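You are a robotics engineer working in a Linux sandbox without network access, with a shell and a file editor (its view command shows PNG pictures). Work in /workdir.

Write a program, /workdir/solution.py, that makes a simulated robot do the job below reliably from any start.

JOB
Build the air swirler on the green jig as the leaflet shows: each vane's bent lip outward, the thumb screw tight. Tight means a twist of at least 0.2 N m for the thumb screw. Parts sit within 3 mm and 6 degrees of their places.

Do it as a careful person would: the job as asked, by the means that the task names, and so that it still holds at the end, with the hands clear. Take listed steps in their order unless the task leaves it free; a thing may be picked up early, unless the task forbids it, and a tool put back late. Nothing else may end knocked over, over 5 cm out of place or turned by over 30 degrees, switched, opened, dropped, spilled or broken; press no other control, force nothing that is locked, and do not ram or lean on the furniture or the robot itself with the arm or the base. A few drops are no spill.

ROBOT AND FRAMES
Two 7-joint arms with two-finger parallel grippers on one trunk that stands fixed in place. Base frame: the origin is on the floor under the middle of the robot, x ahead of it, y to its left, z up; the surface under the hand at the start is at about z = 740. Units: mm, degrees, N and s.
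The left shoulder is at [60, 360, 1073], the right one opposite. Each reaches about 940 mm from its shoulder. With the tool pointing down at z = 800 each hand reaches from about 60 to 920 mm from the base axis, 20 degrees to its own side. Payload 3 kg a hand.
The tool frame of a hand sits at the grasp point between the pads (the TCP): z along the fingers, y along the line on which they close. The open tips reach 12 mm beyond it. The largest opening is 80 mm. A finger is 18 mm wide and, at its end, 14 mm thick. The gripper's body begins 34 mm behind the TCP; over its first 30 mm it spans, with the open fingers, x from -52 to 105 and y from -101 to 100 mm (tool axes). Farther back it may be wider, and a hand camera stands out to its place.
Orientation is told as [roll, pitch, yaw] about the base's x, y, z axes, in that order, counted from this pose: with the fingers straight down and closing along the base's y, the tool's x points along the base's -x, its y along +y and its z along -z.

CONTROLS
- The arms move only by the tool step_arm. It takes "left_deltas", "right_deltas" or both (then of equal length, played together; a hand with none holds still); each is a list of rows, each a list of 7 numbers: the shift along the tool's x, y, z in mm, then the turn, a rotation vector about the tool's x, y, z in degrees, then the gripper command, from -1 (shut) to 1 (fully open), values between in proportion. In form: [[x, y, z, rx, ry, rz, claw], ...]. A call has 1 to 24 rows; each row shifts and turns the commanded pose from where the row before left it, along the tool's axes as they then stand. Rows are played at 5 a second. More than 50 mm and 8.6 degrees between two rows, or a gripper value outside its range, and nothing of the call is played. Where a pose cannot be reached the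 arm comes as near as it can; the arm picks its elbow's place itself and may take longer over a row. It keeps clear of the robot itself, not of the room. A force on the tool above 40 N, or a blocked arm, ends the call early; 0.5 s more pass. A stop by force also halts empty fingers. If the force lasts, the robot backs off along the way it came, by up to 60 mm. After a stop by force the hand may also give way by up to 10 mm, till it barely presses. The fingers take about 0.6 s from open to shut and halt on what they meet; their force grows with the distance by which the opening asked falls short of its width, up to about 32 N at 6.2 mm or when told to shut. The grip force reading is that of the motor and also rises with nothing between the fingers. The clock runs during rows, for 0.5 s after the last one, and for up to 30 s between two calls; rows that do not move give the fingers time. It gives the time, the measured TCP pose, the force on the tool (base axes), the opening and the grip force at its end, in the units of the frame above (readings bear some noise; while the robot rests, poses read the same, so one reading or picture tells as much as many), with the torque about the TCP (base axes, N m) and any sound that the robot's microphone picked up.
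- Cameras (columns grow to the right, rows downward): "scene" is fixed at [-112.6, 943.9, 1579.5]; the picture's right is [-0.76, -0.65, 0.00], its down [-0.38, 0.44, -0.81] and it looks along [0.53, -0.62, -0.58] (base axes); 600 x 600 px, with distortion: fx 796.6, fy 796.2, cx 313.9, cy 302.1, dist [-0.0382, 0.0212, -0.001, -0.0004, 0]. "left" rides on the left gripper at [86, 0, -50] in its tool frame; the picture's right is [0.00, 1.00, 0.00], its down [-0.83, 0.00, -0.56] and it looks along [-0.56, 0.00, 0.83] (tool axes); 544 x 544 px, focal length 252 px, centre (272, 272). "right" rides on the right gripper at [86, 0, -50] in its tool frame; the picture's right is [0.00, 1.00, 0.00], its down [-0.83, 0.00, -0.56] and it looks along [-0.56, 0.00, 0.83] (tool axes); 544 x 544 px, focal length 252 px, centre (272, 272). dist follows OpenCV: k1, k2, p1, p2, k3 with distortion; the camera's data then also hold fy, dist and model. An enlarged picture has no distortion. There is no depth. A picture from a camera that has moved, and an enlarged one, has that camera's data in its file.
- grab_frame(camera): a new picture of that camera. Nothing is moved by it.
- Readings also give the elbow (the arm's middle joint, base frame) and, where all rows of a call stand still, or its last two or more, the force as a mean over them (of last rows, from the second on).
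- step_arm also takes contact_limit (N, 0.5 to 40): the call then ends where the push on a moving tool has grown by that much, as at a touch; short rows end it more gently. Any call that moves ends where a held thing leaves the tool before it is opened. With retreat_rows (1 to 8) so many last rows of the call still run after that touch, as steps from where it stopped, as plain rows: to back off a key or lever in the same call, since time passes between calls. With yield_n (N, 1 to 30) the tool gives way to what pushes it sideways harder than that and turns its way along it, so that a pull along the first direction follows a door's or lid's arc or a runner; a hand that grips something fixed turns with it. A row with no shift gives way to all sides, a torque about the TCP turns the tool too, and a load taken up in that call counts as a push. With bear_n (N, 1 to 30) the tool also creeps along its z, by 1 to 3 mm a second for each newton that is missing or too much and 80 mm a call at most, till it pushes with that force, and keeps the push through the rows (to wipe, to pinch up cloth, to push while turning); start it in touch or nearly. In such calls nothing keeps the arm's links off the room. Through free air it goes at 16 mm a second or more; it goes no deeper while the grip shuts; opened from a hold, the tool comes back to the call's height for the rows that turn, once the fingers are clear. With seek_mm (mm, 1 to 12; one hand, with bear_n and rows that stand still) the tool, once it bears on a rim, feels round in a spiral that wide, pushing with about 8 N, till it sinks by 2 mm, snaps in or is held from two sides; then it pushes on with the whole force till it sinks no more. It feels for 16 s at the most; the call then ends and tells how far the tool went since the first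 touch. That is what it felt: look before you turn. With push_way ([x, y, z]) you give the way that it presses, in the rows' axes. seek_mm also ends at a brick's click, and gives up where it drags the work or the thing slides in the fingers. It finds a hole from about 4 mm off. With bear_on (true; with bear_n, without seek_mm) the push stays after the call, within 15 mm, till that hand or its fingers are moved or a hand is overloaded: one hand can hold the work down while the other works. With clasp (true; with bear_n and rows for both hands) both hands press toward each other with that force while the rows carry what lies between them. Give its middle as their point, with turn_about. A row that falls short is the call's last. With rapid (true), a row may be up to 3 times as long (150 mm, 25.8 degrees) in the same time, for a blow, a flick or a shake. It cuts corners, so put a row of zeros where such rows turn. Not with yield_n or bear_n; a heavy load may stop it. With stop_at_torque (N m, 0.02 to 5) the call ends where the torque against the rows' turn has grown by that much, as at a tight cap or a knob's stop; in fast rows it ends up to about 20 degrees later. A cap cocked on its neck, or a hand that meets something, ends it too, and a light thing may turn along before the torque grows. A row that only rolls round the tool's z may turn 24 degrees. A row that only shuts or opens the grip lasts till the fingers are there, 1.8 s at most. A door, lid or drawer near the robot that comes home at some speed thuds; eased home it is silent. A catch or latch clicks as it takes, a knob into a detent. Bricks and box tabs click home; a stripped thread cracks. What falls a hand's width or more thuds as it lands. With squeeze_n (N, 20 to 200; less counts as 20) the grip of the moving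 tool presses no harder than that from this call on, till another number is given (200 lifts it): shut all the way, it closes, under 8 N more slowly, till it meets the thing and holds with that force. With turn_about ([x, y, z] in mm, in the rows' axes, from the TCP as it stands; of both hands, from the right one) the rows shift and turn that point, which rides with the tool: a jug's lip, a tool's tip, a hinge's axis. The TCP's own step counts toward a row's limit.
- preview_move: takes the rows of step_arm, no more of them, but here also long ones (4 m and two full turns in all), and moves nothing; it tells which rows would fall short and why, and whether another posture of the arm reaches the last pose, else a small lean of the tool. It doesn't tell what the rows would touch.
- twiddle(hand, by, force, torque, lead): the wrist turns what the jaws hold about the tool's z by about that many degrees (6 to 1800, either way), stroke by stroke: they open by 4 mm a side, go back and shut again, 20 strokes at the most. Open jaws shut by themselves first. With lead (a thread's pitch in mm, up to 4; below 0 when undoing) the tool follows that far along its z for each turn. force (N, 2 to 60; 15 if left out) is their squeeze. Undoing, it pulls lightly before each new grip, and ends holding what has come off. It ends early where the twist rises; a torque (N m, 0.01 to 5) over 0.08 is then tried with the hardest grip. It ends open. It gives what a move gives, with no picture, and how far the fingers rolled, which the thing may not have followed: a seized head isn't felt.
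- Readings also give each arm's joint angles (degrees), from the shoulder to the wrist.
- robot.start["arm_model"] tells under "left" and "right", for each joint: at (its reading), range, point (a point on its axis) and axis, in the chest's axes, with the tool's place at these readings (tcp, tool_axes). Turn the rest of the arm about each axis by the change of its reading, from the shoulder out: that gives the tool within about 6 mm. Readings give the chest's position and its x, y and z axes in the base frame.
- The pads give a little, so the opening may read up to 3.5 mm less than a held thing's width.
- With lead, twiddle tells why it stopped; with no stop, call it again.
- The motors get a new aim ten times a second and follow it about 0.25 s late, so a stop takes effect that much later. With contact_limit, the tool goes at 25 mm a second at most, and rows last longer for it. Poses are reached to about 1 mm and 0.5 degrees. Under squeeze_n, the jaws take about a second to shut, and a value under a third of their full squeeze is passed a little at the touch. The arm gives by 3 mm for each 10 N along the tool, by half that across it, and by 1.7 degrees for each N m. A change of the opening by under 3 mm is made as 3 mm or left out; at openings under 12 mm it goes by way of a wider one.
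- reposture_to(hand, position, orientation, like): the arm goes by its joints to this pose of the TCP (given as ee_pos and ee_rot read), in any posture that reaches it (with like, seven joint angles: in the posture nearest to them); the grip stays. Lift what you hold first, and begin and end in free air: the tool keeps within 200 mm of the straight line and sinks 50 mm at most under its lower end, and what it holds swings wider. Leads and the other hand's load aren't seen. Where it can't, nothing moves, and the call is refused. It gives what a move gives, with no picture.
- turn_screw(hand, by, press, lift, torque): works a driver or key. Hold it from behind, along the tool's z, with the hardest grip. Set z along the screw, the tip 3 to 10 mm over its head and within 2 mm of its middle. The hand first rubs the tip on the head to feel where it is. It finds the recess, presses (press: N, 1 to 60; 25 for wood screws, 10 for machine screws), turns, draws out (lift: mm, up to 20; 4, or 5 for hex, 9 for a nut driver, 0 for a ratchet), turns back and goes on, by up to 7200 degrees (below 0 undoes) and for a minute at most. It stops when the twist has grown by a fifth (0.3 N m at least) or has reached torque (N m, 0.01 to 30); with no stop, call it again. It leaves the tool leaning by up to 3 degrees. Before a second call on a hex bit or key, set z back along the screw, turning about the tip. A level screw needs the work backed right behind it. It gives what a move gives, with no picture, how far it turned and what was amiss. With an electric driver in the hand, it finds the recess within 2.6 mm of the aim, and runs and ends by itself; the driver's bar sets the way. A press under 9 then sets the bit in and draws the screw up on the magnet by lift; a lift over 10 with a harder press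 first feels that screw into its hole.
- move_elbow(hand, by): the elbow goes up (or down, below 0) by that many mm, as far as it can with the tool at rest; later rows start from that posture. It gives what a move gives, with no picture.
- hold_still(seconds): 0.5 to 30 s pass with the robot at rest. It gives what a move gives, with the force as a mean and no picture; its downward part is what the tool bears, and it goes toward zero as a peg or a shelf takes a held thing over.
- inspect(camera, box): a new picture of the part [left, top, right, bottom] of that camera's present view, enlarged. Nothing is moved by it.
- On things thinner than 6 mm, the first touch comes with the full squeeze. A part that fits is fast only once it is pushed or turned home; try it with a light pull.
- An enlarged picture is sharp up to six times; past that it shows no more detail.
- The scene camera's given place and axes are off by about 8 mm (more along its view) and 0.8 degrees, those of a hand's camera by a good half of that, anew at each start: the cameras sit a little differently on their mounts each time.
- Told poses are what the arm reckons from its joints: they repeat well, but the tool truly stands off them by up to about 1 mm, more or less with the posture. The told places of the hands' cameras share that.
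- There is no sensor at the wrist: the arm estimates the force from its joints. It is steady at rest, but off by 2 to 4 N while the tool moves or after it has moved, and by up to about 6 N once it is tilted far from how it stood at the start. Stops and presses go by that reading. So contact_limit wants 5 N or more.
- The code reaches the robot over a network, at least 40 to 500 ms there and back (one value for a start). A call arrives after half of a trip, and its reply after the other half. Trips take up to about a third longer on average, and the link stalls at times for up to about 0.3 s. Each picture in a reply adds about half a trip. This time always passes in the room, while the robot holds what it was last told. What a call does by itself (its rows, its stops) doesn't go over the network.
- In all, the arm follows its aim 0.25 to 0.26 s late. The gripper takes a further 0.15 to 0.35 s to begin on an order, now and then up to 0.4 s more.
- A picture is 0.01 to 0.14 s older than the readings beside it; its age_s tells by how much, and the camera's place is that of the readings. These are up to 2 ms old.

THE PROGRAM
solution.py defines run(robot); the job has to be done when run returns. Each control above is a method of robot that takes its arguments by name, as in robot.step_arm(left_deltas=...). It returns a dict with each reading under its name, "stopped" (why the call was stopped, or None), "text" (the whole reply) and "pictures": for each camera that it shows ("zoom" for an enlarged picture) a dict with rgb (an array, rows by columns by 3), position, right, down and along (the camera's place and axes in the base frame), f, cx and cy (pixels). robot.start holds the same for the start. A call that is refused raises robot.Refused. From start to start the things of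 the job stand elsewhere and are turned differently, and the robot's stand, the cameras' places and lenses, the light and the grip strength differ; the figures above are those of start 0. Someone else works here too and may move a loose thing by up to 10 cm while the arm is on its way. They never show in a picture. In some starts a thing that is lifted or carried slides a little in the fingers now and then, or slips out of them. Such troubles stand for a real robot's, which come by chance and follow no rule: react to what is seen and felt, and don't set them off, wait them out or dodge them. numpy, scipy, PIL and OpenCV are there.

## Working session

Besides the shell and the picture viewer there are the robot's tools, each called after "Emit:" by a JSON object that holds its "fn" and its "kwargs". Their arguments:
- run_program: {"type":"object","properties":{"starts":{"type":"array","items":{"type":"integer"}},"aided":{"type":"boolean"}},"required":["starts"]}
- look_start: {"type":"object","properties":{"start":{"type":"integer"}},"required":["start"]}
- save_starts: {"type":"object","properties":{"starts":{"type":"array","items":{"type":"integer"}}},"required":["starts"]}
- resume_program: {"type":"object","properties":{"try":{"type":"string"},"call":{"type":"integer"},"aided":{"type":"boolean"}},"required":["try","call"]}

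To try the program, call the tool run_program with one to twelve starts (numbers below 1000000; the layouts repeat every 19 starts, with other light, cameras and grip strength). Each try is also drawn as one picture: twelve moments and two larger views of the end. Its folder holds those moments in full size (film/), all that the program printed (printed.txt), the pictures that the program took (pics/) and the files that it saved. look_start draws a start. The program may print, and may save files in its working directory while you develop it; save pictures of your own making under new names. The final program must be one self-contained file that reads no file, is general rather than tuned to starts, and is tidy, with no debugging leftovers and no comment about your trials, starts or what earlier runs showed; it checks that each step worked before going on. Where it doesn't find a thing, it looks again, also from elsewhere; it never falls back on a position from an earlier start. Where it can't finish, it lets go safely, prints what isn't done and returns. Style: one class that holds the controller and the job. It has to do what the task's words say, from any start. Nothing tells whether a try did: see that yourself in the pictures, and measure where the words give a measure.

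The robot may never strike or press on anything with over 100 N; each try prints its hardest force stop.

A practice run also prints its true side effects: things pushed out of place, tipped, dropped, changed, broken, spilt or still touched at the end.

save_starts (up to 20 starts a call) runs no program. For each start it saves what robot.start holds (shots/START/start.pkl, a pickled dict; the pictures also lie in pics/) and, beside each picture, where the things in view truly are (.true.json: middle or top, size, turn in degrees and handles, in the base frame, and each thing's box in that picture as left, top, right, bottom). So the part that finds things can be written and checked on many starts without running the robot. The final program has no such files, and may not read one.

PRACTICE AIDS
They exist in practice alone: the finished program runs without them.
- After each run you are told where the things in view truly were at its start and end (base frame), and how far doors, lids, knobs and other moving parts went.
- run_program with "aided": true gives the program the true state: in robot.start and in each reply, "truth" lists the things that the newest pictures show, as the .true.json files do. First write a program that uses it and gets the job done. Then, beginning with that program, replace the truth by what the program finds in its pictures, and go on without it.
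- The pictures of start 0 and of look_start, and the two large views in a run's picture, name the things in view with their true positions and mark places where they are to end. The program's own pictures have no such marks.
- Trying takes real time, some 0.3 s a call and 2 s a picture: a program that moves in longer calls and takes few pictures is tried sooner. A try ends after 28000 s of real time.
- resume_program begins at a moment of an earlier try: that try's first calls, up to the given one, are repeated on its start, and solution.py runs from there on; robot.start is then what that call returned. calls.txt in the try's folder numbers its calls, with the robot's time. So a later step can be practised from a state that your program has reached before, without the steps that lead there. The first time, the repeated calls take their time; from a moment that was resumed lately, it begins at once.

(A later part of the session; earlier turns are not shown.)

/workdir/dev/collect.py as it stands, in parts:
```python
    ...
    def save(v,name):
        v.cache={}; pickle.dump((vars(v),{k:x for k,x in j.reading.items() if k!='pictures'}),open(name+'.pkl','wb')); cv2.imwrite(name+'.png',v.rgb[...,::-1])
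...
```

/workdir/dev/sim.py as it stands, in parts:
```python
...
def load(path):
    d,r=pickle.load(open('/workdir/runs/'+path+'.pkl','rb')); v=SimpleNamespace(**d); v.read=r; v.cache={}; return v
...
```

```bash
cd /workdir; sed -n 1010,1480p solution.py
```

```text
            hand=hand, tool=tool, camera=tool @ self.mount[hand], opening=self.opening(hand), cache={})

    def snap(self, hand):
        return self.as_view(self.call("grab_frame", camera=hand)["pictures"][hand], hand)

    def zoom(self, hand, points):
        """An enlarged picture that just holds these points."""
        lens = self.lens[hand]
        local = placed(inv(self.tool(hand) @ self.mount[hand]), points)
        pixels = local[:, :2] / np.maximum(local[:, 2:], 10) * lens["f"] + [lens["cx"], lens["cy"]]
        size = lens["rgb"].shape[0]
        low, high = np.clip(pixels.min(0), 0, size), np.clip(pixels.max(0), 0, size)
        side = int(np.clip((high - low).max() + 8, size / 6, size - 2))
        corner = np.clip(np.round((low + high - side) / 2), 0, size - side).astype(int).tolist()
        reply = self.call("inspect", camera=hand, box=[*corner, corner[0] + side, corner[1] + side])
        return self.as_view(reply["pictures"]["zoom"], hand)

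    # ---------------------------------------------------------------- what stands where

    def pose(self, name):
        """The pose of a thing; each has its place in the base frame (None), on another thing or in a hand."""
        if name is None:
            return np.eye(4)
        if name in HANDS:
            return self.tool(name)
        base, relative = self.place[name]
        return self.pose(base) @ relative

    def put(self, name, base, pose):
        self.place[name] = base, inv(self.pose(base)) @ pose

    def update(self, name, seen):
        """Moves a thing's known pose level to where it was seen."""
        known = self.pose(name)
        about = shift(*known[:3, 3])
        level = shift(*(seen - known)[:2, 3]) @ about @ turn(z=heading(seen @ inv(known))) @ inv(about)
        self.put(name, self.place[name][0], level @ known)

    def lose(self, name):
        """Forgets a thing's place, and that of what it bears, and notes where to search."""
        for rider in self.on(name):
            self.lose(rider)
        self.lost[name] = self.pose(name)
        del self.place[name]

    def on(self, base):
        return [name for name, (under, _) in self.place.items() if under == base]

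    def things(self, *skip):
        return [(self.models[name], self.pose(name)) for name in self.place if name not in skip]

    def free_seats(self, name):
        """The (base, pose on it) pairs where a part can go now."""
        taken = [self.place[other] for other in VANES if other != name and other in self.place]
        return [(base, relative) for base, relative in SEATS[name]
                if base in ("jig", "comb") or base in self.place and self.place[base][0] is not None
                if not any(base == under and norm((relative - slot)[:3, 3]) < 1 for under, slot in taken)]

    def clear(self, points, things, margin, floor=TABLE):
        """Whether points keep that far from the table and the things."""
        if points[:, 2].min() < floor + margin:
            return False
        for model, pose in things:
            near = points[norm(points - placed(pose, model.middle), axis=1) < model.radius + margin]
            if len(near) and any(distance(part, placed(inv(pose), near)).min() < margin for part in model.solids):
                return False
        return True

    def free_spots(self, near, radius, *skip):
        """Points on the table with bare room all round, the nearest first."""
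        bare = ndimage.distance_transform_edt(self.ever["bare"])[::15, ::15] * CELL > radius
        room = np.vstack([ring(size, 3, 24) for size in np.linspace(0, radius + 10, 6)])
        things = self.things(*skip)
        spots = sorted(CELLS[::15, ::15][bare] - [0, 0, 6], key=lambda spot: norm(spot[:2] - near[:2]))
        return (spot for spot in spots if self.clear(room + spot, things, 2.5))

    # ---------------------------------------------------------------- seeing

    def in_the_way(self, view, name):
        """All that may hide a thing in a picture."""
        other = OTHER[view.hand]
        return self.things(name) + [(gripper(round(view.opening)).in_view, view.tool),
                                    (gripper(round(self.opening(other))).in_view, self.tool(other))]

    def fit(self, view, name, start, spread, span=0.0, swing=0.0, step=2.0, plane=None, axes=np.eye(4)):
        """The pose near start at which a thing fits a picture best, and how well it does."""
        model, around = self.models[name], self.in_the_way(view, name)
        if span or swing:
            plane = shift(*start[:3, 3]) if plane is None else plane
            start = sweep(view, model, start, plane, span, swing, step, around)
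        return refine([(view, model)], start, spread, around=around, axes=axes)

    def convincing(self, name, quality):
        """Whether a fit shows a thing; less is asked if it has been missed repeatedly, as some views are poor."""
        least = 0.45 if name in VANES + ["thumb screw"] else 0.82 if name == "comb" else 0.6
        return quality > least - 0.12 * np.clip(self.misses[name] - 1, 0, 2)

    def sighting(self, view, name, span=5.0, swing=4.0):
        """Where a picture shows a thing that should stand as before, or None."""
        swing *= name != "flame cone"
        pose, quality = self.fit(view, name, self.pose(name), [4, 4, 0.8, 0.3, 0.3, 3], span, swing, 1.5)
        if not self.convincing(name, quality):
            return None
        self.update(name, pose)
        return pose

    def close_up(self, hand, *names, margin=8.0):
        points = np.vstack([placed(self.pose(name), self.models[name].points) for name in names])
        return self.zoom(hand, (points[:, None] + corners(*[[-margin, margin]] * 2, [0])).reshape(-1, 3))

    def calibrate(self, hand):
        """Finds how the hand's camera really sits, from close pictures of the fingers."""
        for pitch in (25, 0, 40):
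            self.travel(hand, shift(420, self.arm[hand].side * 440, HIGH) @ turn(y=pitch) @ DOWN)
            views = []
            for opening, spans in ((3, [(-22, 22)]), (80, [(-64, -36), (36, 64)])):
                self.set_opening(hand, opening)
                views += [self.zoom(hand, placed(self.tool(hand), corners([-9, 9], span, [-16, 16]))) for span in spans]
            mount, quality = find_mount(views)
            if quality > 0.8:
                self.mount[hand] = mount
                return
        raise RuntimeError(f"the {hand} camera could not be calibrated")

    def identify(self, hand, name, guess):
        """Checks a guess in a close picture and notes the thing's place if it is right."""
        model = self.models[name]
        if name == "leaflet":
            view = self.zoom(hand, placed(guess, corners([-20, 60], [-240, 240], [0, 60])))
        else:
            size = norm(model.points[:, :2], axis=1).max() + (40 if name == "comb" else 14)
            view = self.zoom(hand, placed(guess, np.vstack([ring(size, 0, 12), ring(size / 2, 45, 4)])))
        span, swing, step = {"leaflet": (36, 3, 3), "jig": (12, 8, 2), "comb": (45, 10, 3), "block": (24, 45, 3),
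                             "flame cone": (20, 0, 2), "thumb screw": (24, 180, 3)}.get(name, (12, 30, 2))
        pose, quality = self.fit(view, name, guess, [5, 5, 0.8, 0.3, 0.3, 4], span, swing, step)
        if quality < {"leaflet": 0.8, "thumb screw": 0.5, "comb": 0.4}.get(name, 0.65):
            return False
        self.put(name, None, guess)
        self.update(name, pose)
        return name != "comb" or self.confirm_comb(view)

    def confirm_comb(self, view):
        """Fits the comb again with its vanes in it, turned the way that their lips point; True if it is there."""
        comb, fits = self.pose("comb"), []
        for spin in (0, 180):
            self.put("comb", None, comb @ turn(z=spin))
            if self.sighting(view, "comb", 9, 2) is not None:
                scores = [self.fit(view, name, self.pose(name), [0.5] * 6)[1] for name in self.on("comb")]
                if np.mean(scores + [0.5]) > 0.4:
                    fits.append((sum(scores), self.pose("comb")))
        self.put("comb", None, max(fits, key=lambda fit: fit[0])[1] if fits else OUT_OF_SIGHT)
        return bool(fits)

    def look_out(self, hand, pose, names):
        """Looks over the table from a pose; gives those of the things that it didn't find."""
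        self.travel_open(hand, pose, 80)
        mask = colour_map(self.snap(hand))
        for kind in self.ever:
            self.ever[kind] |= mask[kind]
        return [name for name in names
                if not any(self.vacant(guess) and self.identify(hand, name, guess) for guess in guesses(name, mask))]

    def vacant(self, pose):
        """Whether no large thing is known to stand there."""
        point = [[*pose[:2, 3], TABLE + 1.5]]
        return all(distance(model.solids[0], placed(inv(where), point))[0] > 0
                   for model, where in self.things("jig") if model.radius > 50)

    def survey(self):
        """Finds the table's extent and what stands on it; a part that doesn't show is left to the closer search."""
        missing = ["leaflet", "jig", "back plate", "shroud plate", "comb", "flame cone", "thumb screw", "block"]
        self.place = {"comb": (None, OUT_OF_SIGHT), **{name: ("comb", slot) for name, slot in zip(VANES, COMB_SLOTS)}}
        for hand, pose in LOOKOUTS:
            missing = self.look_out(hand, pose, missing)
        self.table = slab(max(patches(self.ever["bare"], 0), key=len), 1)
        for cells in patches((self.ever["blue"] | self.ever["yellow"]) & ~self.ever["bare"], 6000):
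            name = f"bin {len(self.place)}"
            self.models[name] = shape([slab(cells, 125)], grain=60)
            self.put(name, None, np.eye(4))
        for hand, pose in MORE_LOOKOUTS:
            if set(missing) - {"block"} and self.reaches(hand, pose):
                missing = self.look_out(hand, pose, missing)
        if "jig" in missing:
            raise RuntimeError("the jig was not found")
        self.lost = {name: self.pose("jig") for name in missing if name in SEATS}
        self.checked |= {"survey", "comb"} - set(missing)

    def find_comb(self):
        """Searches the table for the comb when it isn't where it was, from nearby first."""
        last = self.pose("comb")
        lookouts = sorted(LOOKOUTS + MORE_LOOKOUTS,
                          key=lambda lookout: norm((placed(lookout[1], [-40, 0, 0]) - last[:3, 3])[:2]))
        self.put("comb", None, OUT_OF_SIGHT)
        for hand, pose in lookouts:
            if self.reaches(hand, pose) and not self.look_out(hand, pose, ["comb"]):
                self.checked.add("comb")
                return
        self.put("comb", None, last)
        self.misses["comb"] += 1
        raise RuntimeError("the comb was not found")

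    def views_round(self, name, centre, radius):
        """Pictures of a round patch from several sides, by the hand that reaches it best."""
        things, points = self.things(), gripper(80).points
        stands = [shift(*centre[:2], TABLE) @ pose for pose in VIEWPOINTS]
        fine = {hand: [self.reaches(hand, pose, 8) and self.clear(placed(pose, points), things, 15) for pose in stands]
                for hand in HANDS}
        hand = max(HANDS, key=lambda hand: (fine[hand][:4].count(True), sum(fine[hand]), -self.tool(hand)[2, 3]))
        views = []
        for pose in list(itertools.compress(stands, fine[hand]))[:4]:
            self.travel_open(hand, pose, 80)
            views.append(self.zoom(hand, np.vstack([ring(radius, z, 12) for z in (-15, 15)]) + centre))
            views[-1].around, views[-1].on_table = self.in_the_way(views[-1], name), facing(views[-1], self.table)
        return views

    def locate(self, name):
        """Finds a lost part wherever and however it lies, searching outward from where it was last."""
        model, last = self.models[name], self.lost[name]
        below = np.r_[placed(last, model.middle)[:2], TABLE + 20]
        low, high = self.table.points.min(0) + 100, self.table.points.max(0) - 100
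        further = sorted(corners(np.linspace(low[0], 820, 3), np.linspace(low[1], high[1], 6), below[2:]),
                         key=lambda centre: norm(centre - below))
        seats = [self.pose(base) @ seat for base, seat in self.free_seats(name)]
        seats = {tuple(pose[:3, 3].round()): pose for pose in seats}
        for centre in [below, below, *further]:
            hints = [last] + [pose for point, pose in seats.items() if norm(point[:2] - centre[:2]) < 90]
            for radius, search in ((140, 126), (model.radius + 22, 18)):
                views = self.views_round(name, centre, radius)
                pose, quality = best_pose(views, name, model, centre, search, hints) if len(views) > 1 else (None, 0)
                if quality < 0.3:
                    break
                centre, hints = placed(pose, model.middle), [pose]
            if quality > (0.6 if "plate" in name else 0.45):
                del self.lost[name]
                return self.settle(name, pose)
        raise RuntimeError(f"the {name} was not found")

    def settle(self, name, pose):
        """Notes a part's place: in a seat if it sits in one, else loose."""
        model = self.models[name]
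        for base, relative in self.free_seats(name):
            apart, turned = mismatch(model, self.pose(base) @ relative, pose)
            if apart < 2.8 and turned < (20 if base == "comb" else 5.5):
                self.place[name] = base, relative
                return
        resting = rested(name, pose, self.things(name), 4, 2.5)
        self.put(name, None, pose if resting is None else resting)

    # ---------------------------------------------------------------- getting about

    def hand_points(self, hand):
        """Points on the hand and on what it holds, with room for that to slide, in the tool frame."""
        lower = inv(self.tool(hand)) @ shift(z=-12)
        return np.vstack([gripper(round(self.opening(hand))).points]
                         + [placed(way @ self.pose(name), self.models[name].points)
                            for name in self.on(hand) for way in (inv(self.tool(hand)), lower)])

    def route(self, hand, goal):
        """Way points to a goal: up, over everything in the way, and down."""
        start, points, things = self.aim[hand], self.hand_points(hand), self.things(*self.on(hand))
        lowest = max(start[2, 3], goal[2, 3])
        for heights in [(start[2, 3], goal[2, 3])] + [(z, z) for z in np.arange(lowest, max(lowest, HIGH) + 50, 10)]:
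            ends = []
            for end, z in zip((start, goal), heights):
                end = shift(z=z - end[2, 3]) @ end
                inward = unit((self.arm[hand].points[0] - end[:3, 3]) * [1, 1, 0])
                ends.append(shift(*inward * np.clip(3 - self.posture(hand, end)[1], 0, 40)) @ end)
            poses = ends[:1] + self.path(hand, *ends, 14, 7)
            if min(map(lean, ends)) > 25 and any(self.posture(hand, pose)[0] is None for pose in poses[::3]):
                middle = poses[len(poses) // 2]
                ends.insert(1, shift(*middle[:3, 3]) @ turn(z=tilt_and_yaw(middle)[1]) @ DOWN)
                poses = ends[:1] + self.path(hand, *ends[:2], 14, 7) + self.path(hand, *ends[1:], 14, 7)
            if (all(self.clear(placed(pose, points), things, 7) for pose in poses)
                    and all(self.posture(hand, pose)[1] > 0.5 for pose in poses[1::3])):
                return [*ends, goal]
        raise RuntimeError(f"no free way for the {hand} hand")

    def follow_route(self, hand, goal):
        """Takes a hand to a pose through free air; False if the arm falls short of it."""
        arrived = self.move(hand, *self.route(hand, goal))
        self.check_load(hand)
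        error = inv(goal) @ self.tool(hand)
        if arrived or norm(error[:3, 3]) < 3 and norm(rotation_vector(error)) < 2:
            return True
        if "force" in str(self.reading["stopped"]):
            raise RuntimeError(f"the {hand} hand met something on its way")
        return False

    def travel(self, hand, goal, alone=True):
        """Takes a hand to a pose, with the other hand out of its way if it is to work alone."""
        if alone:
            self.park(OTHER[hand])
        for attempt in range(3):
            winding = (120 if self.on(hand) else 70, 30, -1)[attempt]
            if alone and self.winding(hand) > winding:
                self.park(hand, min(winding, 30))
            if self.follow_route(hand, goal):
                return
        raise RuntimeError(f"the {hand} hand did not get where it should")

    def travel_open(self, hand, goal, opening, alone=True):
        if abs(self.opening(hand) - opening) > 1.5:
            self.set_opening(hand, opening, rest=0)
        self.travel(hand, goal, alone)

    def winding(self, hand):
        """How far the shoulder has turned away from where it stands with the elbow up."""
        return abs(self.reading[hand + "_joint angles"][0] - self.rough_posture(hand, self.aim[hand])[0][0])

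    def park(self, hand, winding=55):
        """Takes a hand to the side, and sets its joints right there if the arm has wound itself up or is stuck."""
        stuck = norm((self.aim[hand] - PARKED[hand])[:3, 3]) > 30 and not self.follow_route(hand, PARKED[hand])
        if stuck and self.move(hand, shift(z=max(0.0, HIGH - self.aim[hand][2, 3])) @ self.aim[hand]):
            self.move(hand, shift(*(PARKED[hand] - self.aim[hand])[:3, 3]) @ self.aim[hand])
        if stuck or self.winding(hand) > winding:
            self.call("reposture_to", hand=hand, position=PARKED[hand][:3, 3].tolist(), orientation=[0, 0, 0],
                      like=self.posture(hand, PARKED[hand])[0].tolist())
            self.aim[hand] = self.tool(hand)
            self.check_load(hand)

    def check_load(self, hand):
        for name in self.on(hand):
            if self.opening(hand) < self.grip[hand].width * 0.5:
                self.misses[name, round(self.grip[hand].width)] += 1
                self.lose(name)
                raise RuntimeError(f"the {name} slipped out of the fingers")

    # ---------------------------------------------------------------- planning

    def workable(self, hand, pose, grip, things, rise):
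        """Whether the open hand can come to a pose and leave it, and lift its load that high from there."""
        points = gripper(grip.opening).points
        return (all(self.clear(placed(pose @ shift(z=-back), points), things, 1.2) for back in (0, 8, 16, 28, 45, 75))
                and all(self.reaches(hand, end) for end in (pose, shift(z=rise) @ pose, pose @ STANDOFF)))

    def holds(self, name, grips, skip=()):
        """The (cost, hand, grip) by which a thing can be taken where it is, the easiest first."""
        pose, things = self.pose(name), self.things(*skip)
        costs = [grip.cost + 6 * self.misses[name, round(grip.width)] for grip in grips]
        options = [(cost + self.strain(hand, pose @ grip.pose), hand, grip)
                   for hand in HANDS for grip, cost in zip(grips, costs)]
        return ((cost, hand, grip) for cost, hand, grip in sorted(options, key=lambda option: option[0])
                if cost < math.inf and self.workable(hand, pose @ grip.pose, grip, things, 30))

    def deliveries(self, name, holds, seats):
        """The (hand, grip, base, pose on it) by which a thing so held can be seated, the easiest first."""
        things = self.things(name)
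        options = [(cost + self.strain(hand, self.pose(base) @ relative @ grip.pose), hand, grip, base, relative)
                   for cost, hand, grip in holds for base, relative in seats]
        return ((hand, grip, base, relative) for cost, hand, grip, base, relative in sorted(options, key=lambda o: o[0])
                if cost < math.inf and self.workable(hand, self.pose(base) @ relative @ grip.pose, grip, things, 35))

    def plan(self, name, grips, seats):
        return next(self.deliveries(name, self.holds(name, grips), seats), None)

    # ---------------------------------------------------------------- taking

    def ease(self, hand, goal, stride, limit):
        """Moves straight to a goal and stops at a touch."""
        return self.move(hand, goal, stride=stride, contact_limit=limit)

    def offset(self, hand, goal, point):
        """How far a point of the tool frame is from where it would be with the tool at the goal."""
        return placed(self.tool(hand), point) - placed(goal, point)

    def line_up(self, hand, stages, point, tolerance):
        """Goes through the stages, making up for the joints' friction; gives that correction, or None at a touch."""
        trim = np.zeros(3)
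        for count, stage in enumerate(stages + stages[-1:] * 3, 1):
            if not self.ease(hand, shift(*trim) @ stage, 5 if count > 1 else 20, 12):
                return None
            miss = self.offset(hand, stage, point)
            if count >= len(stages) and norm(miss[:2]) < tolerance:
                break
            trim = np.clip(trim - np.where(np.abs(miss) > 0.2, 0.8 * miss, 0), [-3, -3, -1], [3, 3, 1])
        return shift(*trim)

    def see_base(self, view, base, span, swing):
        """Where a picture shows a thing that has seats; the comb, which stands loose, must be seen."""
        seen = self.sighting(view, base, span, swing)
        if seen is None and base == "comb":
            self.misses[base] += 1
            self.checked.discard(base)
            raise RuntimeError("the comb is not where it was")
        return self.pose(base) if seen is None else seen

    def look_before_taking(self, hand, name):
        """Where the thing is seen from the hand's present pose; it is searched for if it isn't there."""
        base, slot = self.place[name]
        if base is None:
            seen = self.sighting(self.close_up(hand, name), name)
        else:
            view = self.close_up(hand, base, name)
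            start = self.see_base(view, base, 5, 4) @ slot
            seen, quality = self.fit(view, name, start, [0.5, 0.5, 0.3, 0.7, 0.5, 0.7], axes=start)
            if quality < 0.65 and base == "comb":
                leaning, better = self.fit(view, name, start, [0.5, 0.8, 0.3, 2, 0.5, 1.5], 0, 18, 0.8,
                                           start @ shift(z=-3) @ turn(y=90), start)
                seen, quality = (leaning, better) if better > quality + 0.1 else (seen, quality)
            seen = seen if self.convincing(name, quality) else None
        if seen is None:
            self.misses[name] += 1
            self.lose(name)
            raise RuntimeError(f"the {name} is not where it was")
        return seen

    def grasp(self, hand, seen, grip):
        """Closes in on a thing from the standoff and grips it; gives its pose in the fingers, or None."""
        goal = seen @ grip.pose
        trim = self.line_up(hand, [goal @ shift(z=-back) for back in (34, 26)], [0, 0, 0], 0.6)
        if trim is None or not self.ease(hand, trim @ goal @ shift(z=-0.3 * grip.dip), 5, 10):
            self.move(hand, goal @ STANDOFF, stride=20)
            return None
        if grip.dip and not self.ease(hand, trim @ goal @ shift(z=grip.dip), 0.8, 6):
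            self.move(hand, self.aim[hand] @ shift(z=0.3), rest=0)
        self.set_opening(hand, 0, rest=2)
        if not max(grip.width - 4.5, 1.5) < self.opening(hand) < grip.width + 1.5:
            self.release(hand, grip.opening)
            return None
        self.grip[hand] = grip
        x, _, z = (inv(self.tool(hand)) @ goal)[:3, 3]
        return shift(x, 0, z) @ inv(grip.pose)

    def take(self, hand, name, grip):
        """Grips a thing and lifts it."""
        self.travel_open(hand, self.pose(name) @ grip.pose @ STANDOFF, grip.opening)
        seen = self.look_before_taking(hand, name)
        if not self.reaches(hand, seen @ grip.pose, 0):
            raise RuntimeError(f"the {name} is out of the {hand} hand's reach")
        held = self.grasp(hand, seen, grip)
        if held is None:
            self.misses[name, round(grip.width)] += 1
            self.lose(name)
            raise RuntimeError(f"the fingers did not get hold of the {name}")
        self.place[name] = hand, held
        self.move(hand, shift(z=12) @ self.aim[hand], stride=4, rest=0)
        self.check_load(hand)

    def release(self, hand, opening):
        self.set_opening(hand, opening, rest=2)
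        self.move(hand, self.aim[hand] @ shift(z=-20), stride=7, rest=0)
        self.move(hand, self.aim[hand] @ shift(z=20) @ STANDOFF, stride=28)

    def see_load(self, view, name):
        """Measures how a thing sits in the fingers, where it may have slid down."""
        start, model = self.pose(name), self.models[name]
        slides = np.array([shift(z=-down) @ start for down in range(0, 34 if name == "back plate" else 20, 2)])
        if name in VANES and not self.grip[view.hand].dip:
            against = np.minimum(evidence(view, name, self.in_the_way(view, name), 0), 0)
            gains = cover(view, against, *facets(model.solids, 6000), slides)
            start = slides[gains.argmax() if gains.max() > gains[0] + 14 else 0]
            pose, quality = self.fit(view, name, start, [0.8, 0.4, 0.8, 1, 0.6, 1], axes=start)
        else:
            pose, quality = self.fit(view, name, start, [2] * 6)
            for other in slides[2::2] if quality < 0.8 and not self.grip[view.hand].dip else []:
                other, better = self.fit(view, name, other, [2] * 6)
                pose, quality = (other, better) if better > quality + 0.12 else (pose, quality)
            if quality < 0.6:
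                other, better = self.fit(view, name, start, [2] * 6, 9, 20, 1.5, view.tool @ turn(x=90))
                pose, quality = (other, better) if better > quality + 0.12 else (pose, quality)
        self.put(name, view.hand, pose if quality > 0.5 else start)

    # ---------------------------------------------------------------- seating

    def seat(self, hand, name, base, relative, sway=np.eye(4)):
        """Lowers the held thing into its seat on a base, guided by pictures and by touch, and lets it go."""
        entry, foot = ENTRY[name], [37.6 if name == "thumb screw" else 0, 0, 0]
        for attempt in range(5):
            if attempt in (2, 4) and name in VANES:
                self.show(hand, name)
            hover = shift(z=entry + 20) @ self.pose(base) @ relative @ sway @ inv(self.place[name][1])
```

```bash
cd /workdir; sed -n 1480,1970p solution.py
```

```text
            hover = shift(z=entry + 20) @ self.pose(base) @ relative @ sway @ inv(self.place[name][1])
            self.travel(hand, hover)
            view = self.close_up(hand, name, base, margin=3)
            self.see_load(view, name)
            goal = self.see_base(view, base, 3, 1.5) @ relative @ sway @ inv(self.place[name][1])
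            if self.lower(hand, goal, entry, placed(self.place[name][1], foot)):
                self.place[name] = base, relative
                self.release(hand, self.grip[hand].opening)
                return self.check_seated(self.close_up(hand, name, base), name)
            rise = max(5.0, entry + 8 - self.offset(hand, goal, [0, 0, 0])[2])
            self.move(hand, shift(z=rise) @ self.aim[hand], stride=5, rest=0)
            self.check_load(hand)
        raise RuntimeError(f"the {name} would not go into its seat")

    def lower(self, hand, goal, entry, foot):
        """Goes down to the goal, keeping a point of the tool frame on its line; True if it got there."""
        trim = self.line_up(hand, [shift(z=entry + height) @ goal for height in (7, 4.5, 2.2)], foot, 0.45)
        if trim is not None:
            self.ease(hand, trim @ shift(z=-1.2) @ goal, 1.5, 12)
        self.check_load(hand)
        if 2.8 < self.offset(hand, goal, foot)[2] < entry + 4:
            self.press(hand, 9, [self.aim[hand]] * 4, seek_mm=4)
            self.check_load(hand)
        return self.offset(hand, goal, foot)[2] < 2.8

    def press(self, hand, force, poses, **options):
        """Bears straight down with a force while the poses are played."""
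        self.play(hand, poses, bear_n=force, push_way=(-self.aim[hand][2, :3]).tolist(), **options)
        self.aim[hand] = self.tool(hand)

    def check_seated(self, view, name):
        """Counts a part as lost unless the picture shows it in its seat."""
        base, relative = self.place[name]
        seen = self.sighting(view, base, 2, 1)
        expected = (self.pose(base) if seen is None else seen) @ relative
        pose, quality = self.fit(view, name, expected, [1.5] * 6)
        apart, turned = mismatch(self.models[name], expected, pose)
        if quality < 0.45 or apart > 3 or turned > 4:
            self.lose(name)

    def lay(self, hand, name, pose):
        """Sets the held thing down on the table."""
        self.travel(hand, shift(z=24) @ pose @ inv(self.place[name][1]))
        self.see_load(self.close_up(hand, name), name)
        goal = pose @ inv(self.place[name][1])
        if self.ease(hand, shift(z=7) @ goal, 5, 10):
            self.ease(hand, shift(z=-3) @ goal, 1.2, 7)
        self.check_load(hand)
        self.settle(name, shift(*(self.pose(name) - pose)[:2, 3]) @ pose)
        self.release(hand, self.grip[hand].opening)

    def set_aside(self, hand, name, near):
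        """Sets the held thing down on a free spot near a point: at rest, else tipped toward rest, else as held."""
        held, model = self.pose(name), self.models[name]
        spots = list(itertools.islice(self.free_spots(near, model.radius + 25, name), 30))
        for attitudes in (RESTS[name], [turn(y=-22) @ rest for rest in RESTS[name]], [shift(*-held[:3, 3]) @ held]):
            rests = [shift(z=-placed(pose, model.points)[:, 2].min()) @ pose for pose in attitudes]
            for spot in spots:
                poses = [(None, shift(*spot) @ turn(z=yaw) @ rest) for rest in rests for yaw in range(0, 360, 45)]
                for _, _, _, pose in self.deliveries(name, [(0, hand, self.grip[hand])], poses):
                    self.lay(hand, name, pose)
                    return self.lose(name)
        raise RuntimeError(f"there is no room to set the {name} down")

    def move_away(self, name):
        """Takes a part by any grip and sets it down in the open; False if no hand can take it."""
        _, hand, grip = next(self.holds(name, LOOSE_GRIPS[name]), (0, None, None))
        if hand:
            self.take(hand, name, grip)
            self.set_aside(hand, name, np.array([520, self.pose(name)[1, 3]]))
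        return hand is not None

    # ---------------------------------------------------------------- drawing a fallen part into the open

    def plan_drag(self, name):
        """The hand, its pose with the shut fingertips on a part, and the level way that takes that toward free room."""
        model, things = self.models[name], self.things(name)
        points, middle = placed(self.pose(name), model.points), placed(self.pose(name), model.middle)
        tall = np.vstack([placed(where, other.points) for other, where in things])
        tall = tall[tall[:, 2] > points[:, 2].min() + 5]

        def hindrance(way):
            far = min(norm((middle + way - self.arm[hand].points[0])[:2]) for hand in HANDS)
            return 2 * max(0.0, far - 790) - norm((tall - middle - way)[:, :2], axis=1).min()

        ways = sorted(ring(28, 0, 16), key=hindrance)[:9]
        ways = ways[self.misses[name, "drag"] % 5:]
        for give, way, ahead in itertools.product((1.5, 6), ways, (0.15, 0.45)):
            spot = middle + ahead * model.radius * unit(way)
            under = points[norm((points - spot)[:, :2], axis=1) < 8, 2]
            free = all(self.clear(points + share * way + [0, 0, 2], things, -give) for share in (0.3, 0.6, 1))
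            if not len(under) or not free:
                continue
            touches = grips((*spot[:2], TABLE), ALL_ROUND[::2], (0, 15, -15, 30, 38), 0, 0, under.max())
            fall = np.array([0, 0, max(0.0, under.max() - points[:, 2].min() - 8) / 2 * (name in VANES)])
            options = [(self.strain(hand, touch.pose), hand, touch) for hand in HANDS for touch in touches]
            for cost, hand, touch in sorted(options, key=lambda option: option[0]):
                stroke = [shift(*share * (way - fall)) @ touch.pose for share in (0, 0.5, 1)]
                if cost < math.inf and all(self.workable(hand, pose, touch, things, 0) for pose in stroke):
                    return hand, touch.pose, way
        return None

    def drag(self, name):
        """Draws a part toward free room with the fingertips; False if they can't get at it."""
        plan = self.plan_drag(name)
        if plan is None:
            return False
        hand, touch, way = plan
        self.misses[name, "drag"] += 1
        self.travel_open(hand, touch @ STANDOFF, 0)
        if self.ease(hand, shift(z=4) @ touch, 12, 10):
            self.ease(hand, shift(z=-8) @ touch, 1.0, 6)
        start = self.aim[hand]
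        self.press(hand, 7, [start] * 2 + self.path(hand, start, shift(*way) @ start, 1.8, 8))
        self.move(hand, self.aim[hand] @ STANDOFF, stride=15)
        self.put(name, None, shift(*way) @ self.pose(name))
        return True

    # ---------------------------------------------------------------- from hand to hand

    def meeting(self, name, holds):
        """A pose of a thing in free air at which both hands reach the poses on it that they are given."""
        down = unit(holds["left"][:3, 2] + holds["right"][:3, 2])
        across = unit(holds["right"][:3, 2] - holds["left"][:3, 2])
        between = inv(frame(np.cross(down, across), across, -down, self.models[name].middle))
        spots = [*itertools.islice(self.free_spots(np.array([540, 0]), 45, name), 1), np.array([540, 0, TABLE])]
        for spot, yaw, pitch in itertools.product(spots, (0, 25, -25), (0, -20)):
            pose = shift(*spot[:2], 915) @ turn(z=yaw) @ turn(y=pitch) @ between
            if all(self.reaches(hand, pose @ hold @ shift(z=-back), 20)
                   for hand, hold in holds.items() for back in (0, 170)):
                return pose
        return None

    def hands_fit(self, hold, giving, taking, margin):
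        """Whether a second hand can grip a thing that one holds from this pose on it, and the first can then leave."""
        giver = gripper(giving.opening)
        points = placed(taking.pose, gripper(taking.opening).points)
        return (angle_between(hold[:3, 2], taking.pose[:3, 2]) < 135
                and self.clear(placed(inv(taking.pose), placed(hold, gripper(round(giving.width)).points)),
                               [(gripper(taking.opening), shift(z=-back)) for back in (0, 20, 50)], margin, -math.inf)
                and self.clear(points, [(giver, hold @ shift(z=-back)) for back in (0, 20, 50)], margin, -math.inf))

    def plan_hand_over(self, name, seats):
        """The (hand, grip) that takes a thing, and the other hand's (hand, grip, base, pose on it) that seats it."""
        holds = list(itertools.islice(self.holds(name, LOOSE_GRIPS[name]), 60))
        for taker in sorted({OTHER[hand] for _, hand, _ in holds}):
            tried = set()
            for delivery in self.deliveries(name, [(0, taker, grip) for grip in GRIPS[name]], seats):
                taking = delivery[1]
                if id(taking) in tried:
                    continue
                tried.add(id(taking))
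                for _, giver, giving in holds:
                    if (giver != taker and self.hands_fit(giving.pose, giving, taking, 4)
                            and self.meeting(name, {giver: giving.pose, taker: taking.pose}) is not None):
                        return (giver, giving), delivery
        return None

    def meet(self, hand, name, other_pose, opening):
        """Holds a thing out, and brings the other hand to the standoff of a pose on it."""
        other = OTHER[hand]
        meeting = self.meeting(name, {hand: inv(self.place[name][1]), other: other_pose})
        if meeting is None:
            raise RuntimeError("the hands cannot meet")
        self.travel(hand, meeting @ inv(self.place[name][1]))
        self.see_load(self.close_up(hand, name), name)
        self.travel_open(other, self.pose(name) @ other_pose @ shift(z=-170), opening, alone=False)
        self.move(other, self.pose(name) @ other_pose @ STANDOFF, stride=25)

    def part_hands(self, hand):
        self.move(hand, self.aim[hand] @ shift(z=-95), rest=0)
        self.park(hand)

    def hand_over(self, giver, name, grip):
        taker = OTHER[giver]
        self.meet(giver, name, grip.pose, grip.opening)
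        self.set_opening(giver, 0, rest=0)
        held = None
        if (self.opening(giver) > self.grip[giver].width / 2
                and self.hands_fit(inv(self.place[name][1]), self.grip[giver], grip, 0.5)):
            seen, quality = self.fit(self.close_up(taker, name), name, self.pose(name), [1.5] * 3 + [0.7] * 3,
                                     span=3, step=1, plane=self.tool(taker))
            held = self.grasp(taker, seen if quality > 0.45 else self.pose(name), grip)
        if held is None:
            self.part_hands(taker)
            self.check_load(giver)
            raise RuntimeError(f"the {name} could not be handed over")
        self.place[name] = taker, held
        self.release(giver, self.grip[giver].opening + 4)
        self.part_hands(giver)
        self.set_opening(taker, 0, rest=0)
        self.check_load(taker)

    def show(self, hand, name):
        """Measures how a vane sits in the fingers with the other hand's camera, which sees its face."""
        other, hold = OTHER[hand], inv(self.place[name][1])
        faces = [shift(z=10) @ inv(lying) @ turn(z=spin) @ DOWN for lying in (LIP_UP, LIP_DOWN) for spin in (90, -90)]
        face = next((face for face in faces if placed(face, [86, 0, 0])[2] < 0
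                     and self.meeting(name, {hand: hold, other: face}) is not None), None)
        if face is None:
            return
        self.meet(hand, name, face, 80)
        start = self.pose(name)
        pose, quality = self.fit(self.close_up(other, name, margin=20), name, start, [3, 0.7, 3, 0.5, 4, 0.5],
                                 16, 30, 1.5, start @ shift(z=30) @ turn(x=90), start)
        if quality > 0.5:
            self.put(name, hand, pose)
        self.part_hands(other)

    # ---------------------------------------------------------------- bringing a part to its seat

    def bring(self, name):
        """Makes one move that takes a loose part to its seat or nearer to that; False if none is to be had."""
        seats = self.free_seats(name)
        plan = self.plan(name, GRIPS[name], seats)
        if plan:
            hand, grip, base, relative = plan
            self.take(hand, name, grip)
            self.seat(hand, name, base, relative)
            return True
        plan = self.plan_regrip(name, seats)
        if plan:
            (giver, giving), (taker, taking, base, relative) = plan
            self.take(giver, name, giving)
            self.hand_over(giver, name, taking)
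            self.seat(taker, name, base, relative)
            return True
        plan = self.plan_laying(name, seats)
        if plan:
            hand, grip, _, pose = plan
            self.take(hand, name, grip)
            self.lay(hand, name, pose)
        return plan is not None

    def plan_regrip(self, name, seats):
        """A hand-over for a part that lies on the wrong side; a vane goes back to the comb if it can."""
        if name in VANES:
            return (self.plan_hand_over(name, [seat for seat in seats if seat[0] == "comb"])
                    or self.plan_hand_over(name, [seat for seat in seats if seat[0] != "comb"]))
        if name == "flame cone" and self.pose(name)[2, 2] < 0.7:
            return self.plan_hand_over(name, seats[::3])
        return None

    def plan_laying(self, name, seats):
        """A way to lay a part on a free spot from which it can be brought to its seat."""
        place, holds = self.place[name], list(itertools.islice(self.holds(name, LOOSE_GRIPS[name]), 40))
        spots = self.free_spots(np.array([560, self.pose(name)[1, 3] / 3]), self.models[name].radius + 20, name)
        yaws = (0, 45, -45, 90, -90, 135, -135, 180)
        for spot, yaw in itertools.product(itertools.islice(spots, 40 * bool(holds)), yaws):
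            rests = [(None, shift(*spot) @ turn(z=yaw) @ rest) for rest in RESTS[name]]
            plan = next(self.deliveries(name, holds, rests), None)
            if plan:
                self.settle(name, plan[3])
                good = self.plan(name, GRIPS[name], seats) or self.plan_regrip(name, seats)
                self.place[name] = place
                if good:
                    return plan
        return None

    def fetch_early(self):
        """Lays out nearer those parts from which the swirler, once built, would bar the hands."""
        for name in ("shroud plate", "flame cone", "thumb screw"):
            self.place["swirler"] = "jig", np.eye(4)
            barred = len(list(itertools.islice(self.holds(name, LOOSE_GRIPS[name]), 2))) < 2
            del self.place["swirler"]
            if barred and self.move_away(name):
                return
        self.checked.add("reach")

    # ---------------------------------------------------------------- the vanes

    def next_vane_move(self):
        """The first move of the shortest relay that fills the hardest free slot: vane, hand, grip, base, slot."""
        slots, ways = SEATS[VANES[0]], GRIPS[VANES[0]]
        spots = np.array([(self.pose(base) @ slot)[:3, 3] for base, slot in slots])
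        same = norm(spots[:, None] - spots, axis=-1) < 1
        holder = {i: name for i, (base, slot) in enumerate(slots) for name in self.on(base)
                  if np.allclose(self.place[name][1], slot)}
        taken = same[list(holder)].any(0)
        sources = [i for i in holder if slots[i][0] == "comb"]
        targets = [i for i, (base, _) in enumerate(slots) if base != "comb" and not taken[i]]
        costs = np.array([[[self.strain(hand, self.pose(base) @ slot @ grip.pose) for grip in ways] for hand in HANDS]
                          for base, slot in slots])
        checked = set()
        while True:
            hops = costs[:, None] + costs[None] + 60
            hop = np.where(taken & ~same, math.inf, hops.min(axis=(2, 3)))
            hop[12:] = math.inf
            total, before = shortest_path(np.where(np.isfinite(hop), hop, 0), return_predecessors=True)
            relays = []
            for target in targets:
                source, chain = min(sources, key=lambda i: total[i, target], default=None), [target]
                if source is not None and total[source, target] < math.inf:
                    while chain[0] != source:
                        chain.insert(0, before[source, chain[0]])
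                    uses = [(i, *np.unravel_index(hops[a, b].argmin(), costs.shape[1:]))
                            for a, b in zip(chain, chain[1:]) for i in (a, b)]
                    relays.append((total[source, target], uses))
            if not relays:
                return None
            fresh = {use for _, uses in relays for use in uses} - checked
            if not fresh:
                (source, h, g), (target, _, _), *_ = max(relays)[1]
                return holder[source], HANDS[h], ways[g], *slots[target]
            for i, h, g in fresh:
                sway = self.sway(HANDS[h], *slots[i], ways[g])
                if sway is not SWAYS[0]:
                    costs[i, h, g] += math.inf if sway is None else 150
            checked |= fresh

    def sway(self, hand, base, slot, grip):
        """How a vane must lean within a slot's play for the hand to reach it there; None if that doesn't help."""
        for sway in SWAYS if base == "back plate" else SWAYS[:1]:
            if self.workable(hand, self.pose(base) @ slot @ sway @ grip.pose, grip, self.things(), 30):
                return sway
        return None

    def move_comb_vane(self):
        """Takes a vane from the comb to the back plate or on its way there; False if none can be moved."""
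        move = self.next_vane_move()
        if move:
            name, hand, grip, base, slot = move
            sway = self.sway(hand, base, slot, grip)
            self.take(hand, name, grip)
            self.seat(hand, name, base, slot, sway)
        return move is not None

    def unseat_vane(self, near):
        """Takes the seated vane that is nearest to a point back to the comb; False if none can be moved."""
        seated = [name for name in self.on("back plate") if name in VANES]
        for name in sorted(seated, key=lambda name: norm(self.pose(name)[:3, 3] - near)):
            plan = self.plan(name, GRIPS[name], [seat for seat in self.free_seats(name) if seat[0] == "comb"])
            if plan:
                hand, grip, base, slot = plan
                self.take(hand, name, grip)
                self.seat(hand, name, base, slot)
                return True
        return False

    def make_room(self, name):
        """Frees a fallen part: by moving it away, clearing the comb, drawing it away or unseating a vane."""
        points = placed(self.pose(name), self.models[name].points)
        racked = [(self.models[vane], self.pose(vane)) for vane in self.on("comb")]
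        if name in VANES:
            freed = (not self.clear(points, racked, 25, 0) and self.move_comb_vane()
                     or self.drag(name) or self.unseat_vane(points.mean(0)))
        else:
            freed = self.move_away(name) or self.drag(name)
        if not freed:
            raise RuntimeError(f"no hand can bring the {name} to its seat")
        if name in self.place:
            self.lose(name)

    def check_vanes(self):
        """Looks at all six vanes before the shroud hides them."""
        plate = self.pose("back plate")
        if norm((self.pose("shroud plate") - plate)[:2, 3]) < 135:
            return self.make_room("shroud plate")
        stands = [(hand, shift(*plate[:2, 3], TABLE) @ pose) for pose in VIEWPOINTS[2:] for hand in HANDS]
        hand, pose = next(stand for stand in stands if self.reaches(*stand, 8))
        self.travel_open(hand, pose, 80)
        view = self.close_up(hand, "back plate", *VANES)
        for name in VANES:
            self.check_seated(view, name)
        self.checked.add("vanes")

    # ---------------------------------------------------------------- the screw

    def tighten(self):
        """Turns the screw down from above till it resists with well over the twist that counts as tight."""
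        name = "thumb screw"
        head = shift(*self.pose(name)[:3, 3])
        options = sorted(itertools.product(HANDS, TURNING_GRIPS), key=lambda o: self.strain(o[0], head @ o[1].pose))
        hand, grip = next(((hand, grip) for hand, grip in options
                           if self.workable(hand, head @ grip.pose, grip, self.things(), 0)), (None, None))
        if hand is None:
            raise RuntimeError("no hand can turn the thumb screw")
        self.travel_open(hand, head @ grip.pose @ STANDOFF, grip.opening)
        self.sighting(self.close_up(hand, name, "flame cone"), "flame cone", 2)
        goal = shift(*self.pose(name)[:3, 3]) @ grip.pose
        trim = self.line_up(hand, [goal @ shift(z=-back) for back in (24, 16)], [0, 0, 0], 0.5)
        seat = SEATS[name][0][1]
        sunk, twist = (seat - self.place[name][1])[2, 3], 0.0
        goal = shift(z=sunk) @ goal
        for _ in range(7):
            if trim is None or twist >= TIGHT or not self.ease(hand, trim @ goal @ shift(z=sunk), 5, 10):
                break
            reply = self.call("twiddle", hand=hand, by=1400, force=15, torque=TWIST, lead=THREAD_LEAD)
            self.aim[hand] = self.tool(hand)
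            sunk = min(THREAD_TRAVEL, sunk + reply["fingers rolled"] / 360 * THREAD_LEAD)
            told = re.search(r"([\d.]+) N m", reply["stopped"] or "")
            twist = float(told[1]) if told else TWIST * ("torque asked" in (reply["stopped"] or ""))
            self.set_opening(hand, grip.opening, rest=0)
        self.move(hand, shift(z=25) @ self.aim[hand], stride=9, rest=0)
        self.move(hand, goal @ STANDOFF)
        view = self.close_up(hand, name, "flame cone")
        cone = self.sighting(view, "flame cone", 2)
        cone = self.pose("flame cone") if cone is None else cone
        seen, quality = max((self.fit(view, name, cone @ shift(z=-down) @ seat, [0.4, 0.4, 0.8, 0.5, 0.5, 0.5])
                             for down in np.linspace(0, THREAD_TRAVEL, 4)), key=lambda fit: fit[1])
        if quality > 0.55:
            sunk = float(np.clip((seat - inv(cone) @ seen)[2, 3], 0, THREAD_TRAVEL))
        self.place[name] = "flame cone", shift(z=-sunk) @ seat
        if quality < 0.4 and twist < TIGHT:
            self.lose(name)
        if twist < TIGHT or sunk < THREAD_TRAVEL - 2.5:
            raise RuntimeError("the thumb screw is not down and tight")
        self.checked.add("tight")

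    # ---------------------------------------------------------------- the job

    def prepare(self):
        for hand in HANDS:
            self.move(hand, shift(z=max(0.0, HIGH - self.aim[hand][2, 3])) @ self.aim[hand], rest=0)
            self.park(hand)
        for hand in HANDS:
            self.calibrate(hand)
        self.survey()

    def undone(self):
        """What is still to do, in the leaflet's order."""
        parts = ["back plate", *VANES, "shroud plate", "flame cone", "thumb screw"]
        return ([name for name in parts if name not in self.on(SEATS[name][-1][0])]
                + ["tightening"] * ("tight" not in self.checked))

    def clear_hands(self):
        """After a setback: sets down what a hand still holds, and lifts the empty hands off the work."""
        for hand in HANDS:
            for name in self.on(hand):
                self.set_aside(hand, name, self.pose(name)[:3, 3])
            if self.aim[hand][2, 3] < TABLE + 150:
                self.move(hand, shift(z=50) @ self.aim[hand], stride=15, rest=0)

    def next_step(self):
        """Does the one thing that comes next, given what is known."""
        name = self.undone()[0]
        fallen = [vane for vane in VANES if vane in self.on(None)]
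        if "survey" not in self.checked:
            self.prepare()
        elif "comb" not in self.checked:
            self.find_comb()
        elif self.lost:
            if set(self.lost) - set(VANES):
                self.checked.discard("vanes")
            self.locate(next(reversed(self.lost)))
        elif "reach" not in self.checked:
            self.fetch_early()
        elif name in VANES:
            self.checked.discard("vanes")
            if fallen and not any(self.bring(vane) for vane in fallen):
                self.make_room(fallen[0])
            elif not fallen and not self.move_comb_vane():
                raise RuntimeError("no hand can bring a vane to its slot")
        elif name == "shroud plate" and "vanes" not in self.checked:
            self.check_vanes()
        elif name == "tightening":
            self.tighten()
        elif not self.bring(name):
            self.make_room(name)

    def attempt(self, *actions):
        """Carries out actions in turn; gives the trouble that cut them short, or None."""
        try:
            for action in actions:
                action()
        except Exception as trouble:
            return str(trouble) or repr(trouble)
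        return None

    def build(self):
        """Works step by step, and takes up the work anew after each setback for as long as that gets it further."""
        trouble, setbacks, fewest = None, collections.Counter(), math.inf
        for _ in range(MOST_STEPS):
            if len(self.undone()) < fewest:
                setbacks, fewest = collections.Counter(), len(self.undone())
            if not fewest or setbacks[trouble] >= MOST_REPEATS:
                break
            trouble = self.attempt(*[self.clear_hands] * bool(trouble), self.next_step)
            setbacks[trouble] += bool(trouble)
        for action in (self.clear_hands, *[functools.partial(self.park, hand) for hand in HANDS]):
            hindrance = self.attempt(action)
            if hindrance:
                print("While clearing the hands:", hindrance)
        if self.undone():
            print(f"Not done: {', '.join(self.undone())} ({trouble or 'no progress'})")


def run(robot):
    SwirlerJob(robot).build()
```

View /workdir/runs/032_start125/pics/291_zoom.png

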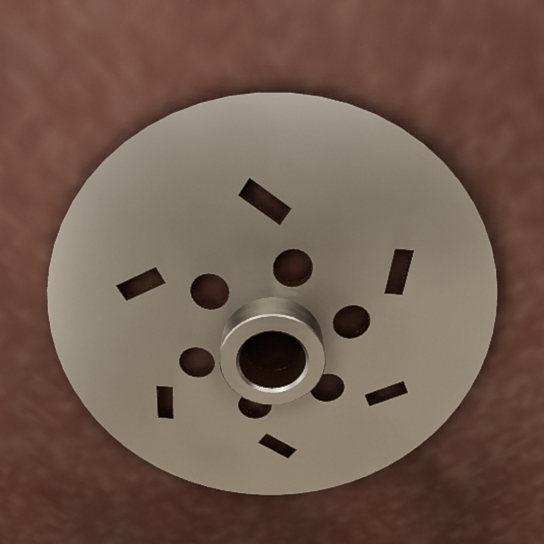

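```bash
cd /workdir/runs/032_start125/pics; python3 -c "
from PIL import Image
a=[Image.open(f).convert('RGB') for f in ('288_zoom.png','308_zoom.png','392_zoom.png')]
o=Image.new('RGB',(544*3,544))
for i,x in enumerate(a): o.paste(x.resize((544,544)),(544*i,0))
o.save('/workdir/dev/chk125.png')"
```

```text
(no output)
```

View /workdir/dev/chk125.png

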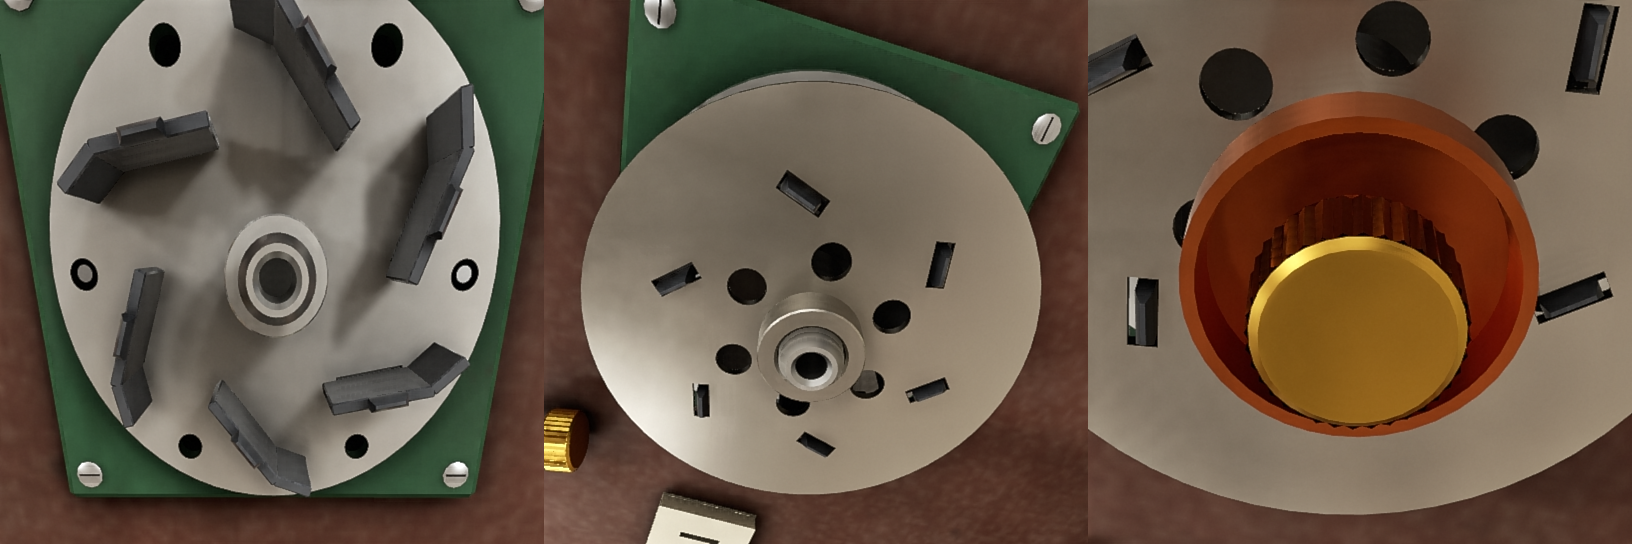

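```bash
cd /workdir/runs; cat 032_start124/pics/200_zoom.json 2>/dev/null | head -30 || true; ls 032_start124/pics | head -20; python3 - <<'E'
import json,glob,re
for d in sorted(glob.glob('032_start*')):
    out=[]
    for f in sorted(glob.glob(d+'/pics/*_zoom.json')):
        j=json.load(open(f))
        n=int(re.search(r'(\d+)_zoom',f)[1])
        p=j.get('position') or j.get('pos')
        out.append((n,round(p[2]),round(j['f'])))
    # search pictures are taken with the camera about 995 high
    s=[o for o in out if o[1]>955 and o[0]>45]
    print(d,len(out),[(a,c) for a,b,c in s])
E
```

```text
000_left.json
000_left.png
000_right.json
000_right.png
000_scene.json
000_scene.png
008_zoom.json
008_zoom.png
011_zoom.json
011_zoom.png
012_zoom.json
012_zoom.png
017_zoom.json
017_zoom.png
019_zoom.json
019_zoom.png
020_zoom.json
020_zoom.png
024_left.json
024_left.png
032_start124 100 [(46, 734), (51, 1525), (217, 478), (219, 420), (221, 328), (224, 420), (226, 1373), (228, 1048), (231, 874), (233, 1064), (251, 472), (253, 414), (255, 318), (257, 415), (260, 1359), (262, 1024), (264, 858), (266, 1040), (301, 1260), (348, 613), (387, 602), (421, 480), (423, 420), (425, 328), (427, 421), (431, 1492), (434, 1135), (436, 974), (438, 1135), (452, 496), (455, 432), (457, 344), (459, 430), (462, 1430), (464, 1073), (466, 903), (468, 1098), (512, 1226), (528, 1226)]
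032_start125 71 [(46, 750), (47, 1525), (48, 1525), (53, 693), (169, 489), (171, 421), (173, 336), (175, 424), (178, 1415), (180, 1090), (182, 903), (184, 1090), (202, 1098), (288, 642), (375, 1164), (392, 1173)]
032_start126 66 [(49, 584), (50, 528), (51, 1525), (222, 613), (230, 497), (232, 347), (234, 433), (236, 490), (239, 832), (241, 686), (243, 582), (245, 673), (248, 616), (296, 621), (341, 1295), (359, 1271)]
032_start127 50 [(137, 540), (231, 715), (280, 639), (305, 1295), (323, 1283)]
032_start128 55 [(46, 545), (48, 1525), (49, 1525), (50, 1525), (55, 1525), (222, 621), (262, 654), (304, 1333), (328, 1308)]
032_start129 57 [(46, 642), (54, 540), (57, 434), (61, 508), (220, 624), (264, 592), (310, 1283), (327, 1271)]
032_start130 58 [(49, 1525), (59, 407), (226, 608), (275, 616), (321, 1283), (339, 1283)]
032_start131 70 [(83, 494), (85, 429), (87, 343), (90, 429), (93, 1476), (95, 1125), (97, 947), (100, 1116), (109, 492), (111, 425), (113, 341), (115, 428), (119, 704), (121, 587), (123, 485), (125, 594), (279, 616), (350, 1320), (367, 1320)]
032_start132 71 [(80, 497), (82, 433), (84, 346), (87, 437), (90, 1476), (92, 1116), (94, 967), (97, 1135), (252, 618), (293, 633), (311, 485), (313, 421), (315, 485), (317, 254), (319, 1445), (321, 1098), (323, 1308), (325, 812), (370, 1295), (388, 1260)]
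032_start133 64 [(46, 1525), (56, 420), (69, 512), (72, 449), (74, 361), (76, 444), (82, 704), (84, 592), (86, 483), (89, 589), (249, 605), (290, 660), (331, 1295), (351, 1283)]
032_start134 53 [(216, 608), (261, 605), (306, 1308), (324, 1295)]
032_start135 73 [(47, 690), (100, 485), (102, 421), (104, 483), (107, 482), (110, 1260), (112, 940), (114, 1144), (117, 1135), (133, 485), (135, 421), (137, 332), (139, 421), (142, 1320), (144, 1002), (146, 827), (148, 988), (189, 1226), (325, 627), (366, 610), (410, 1359), (429, 1346)]
```

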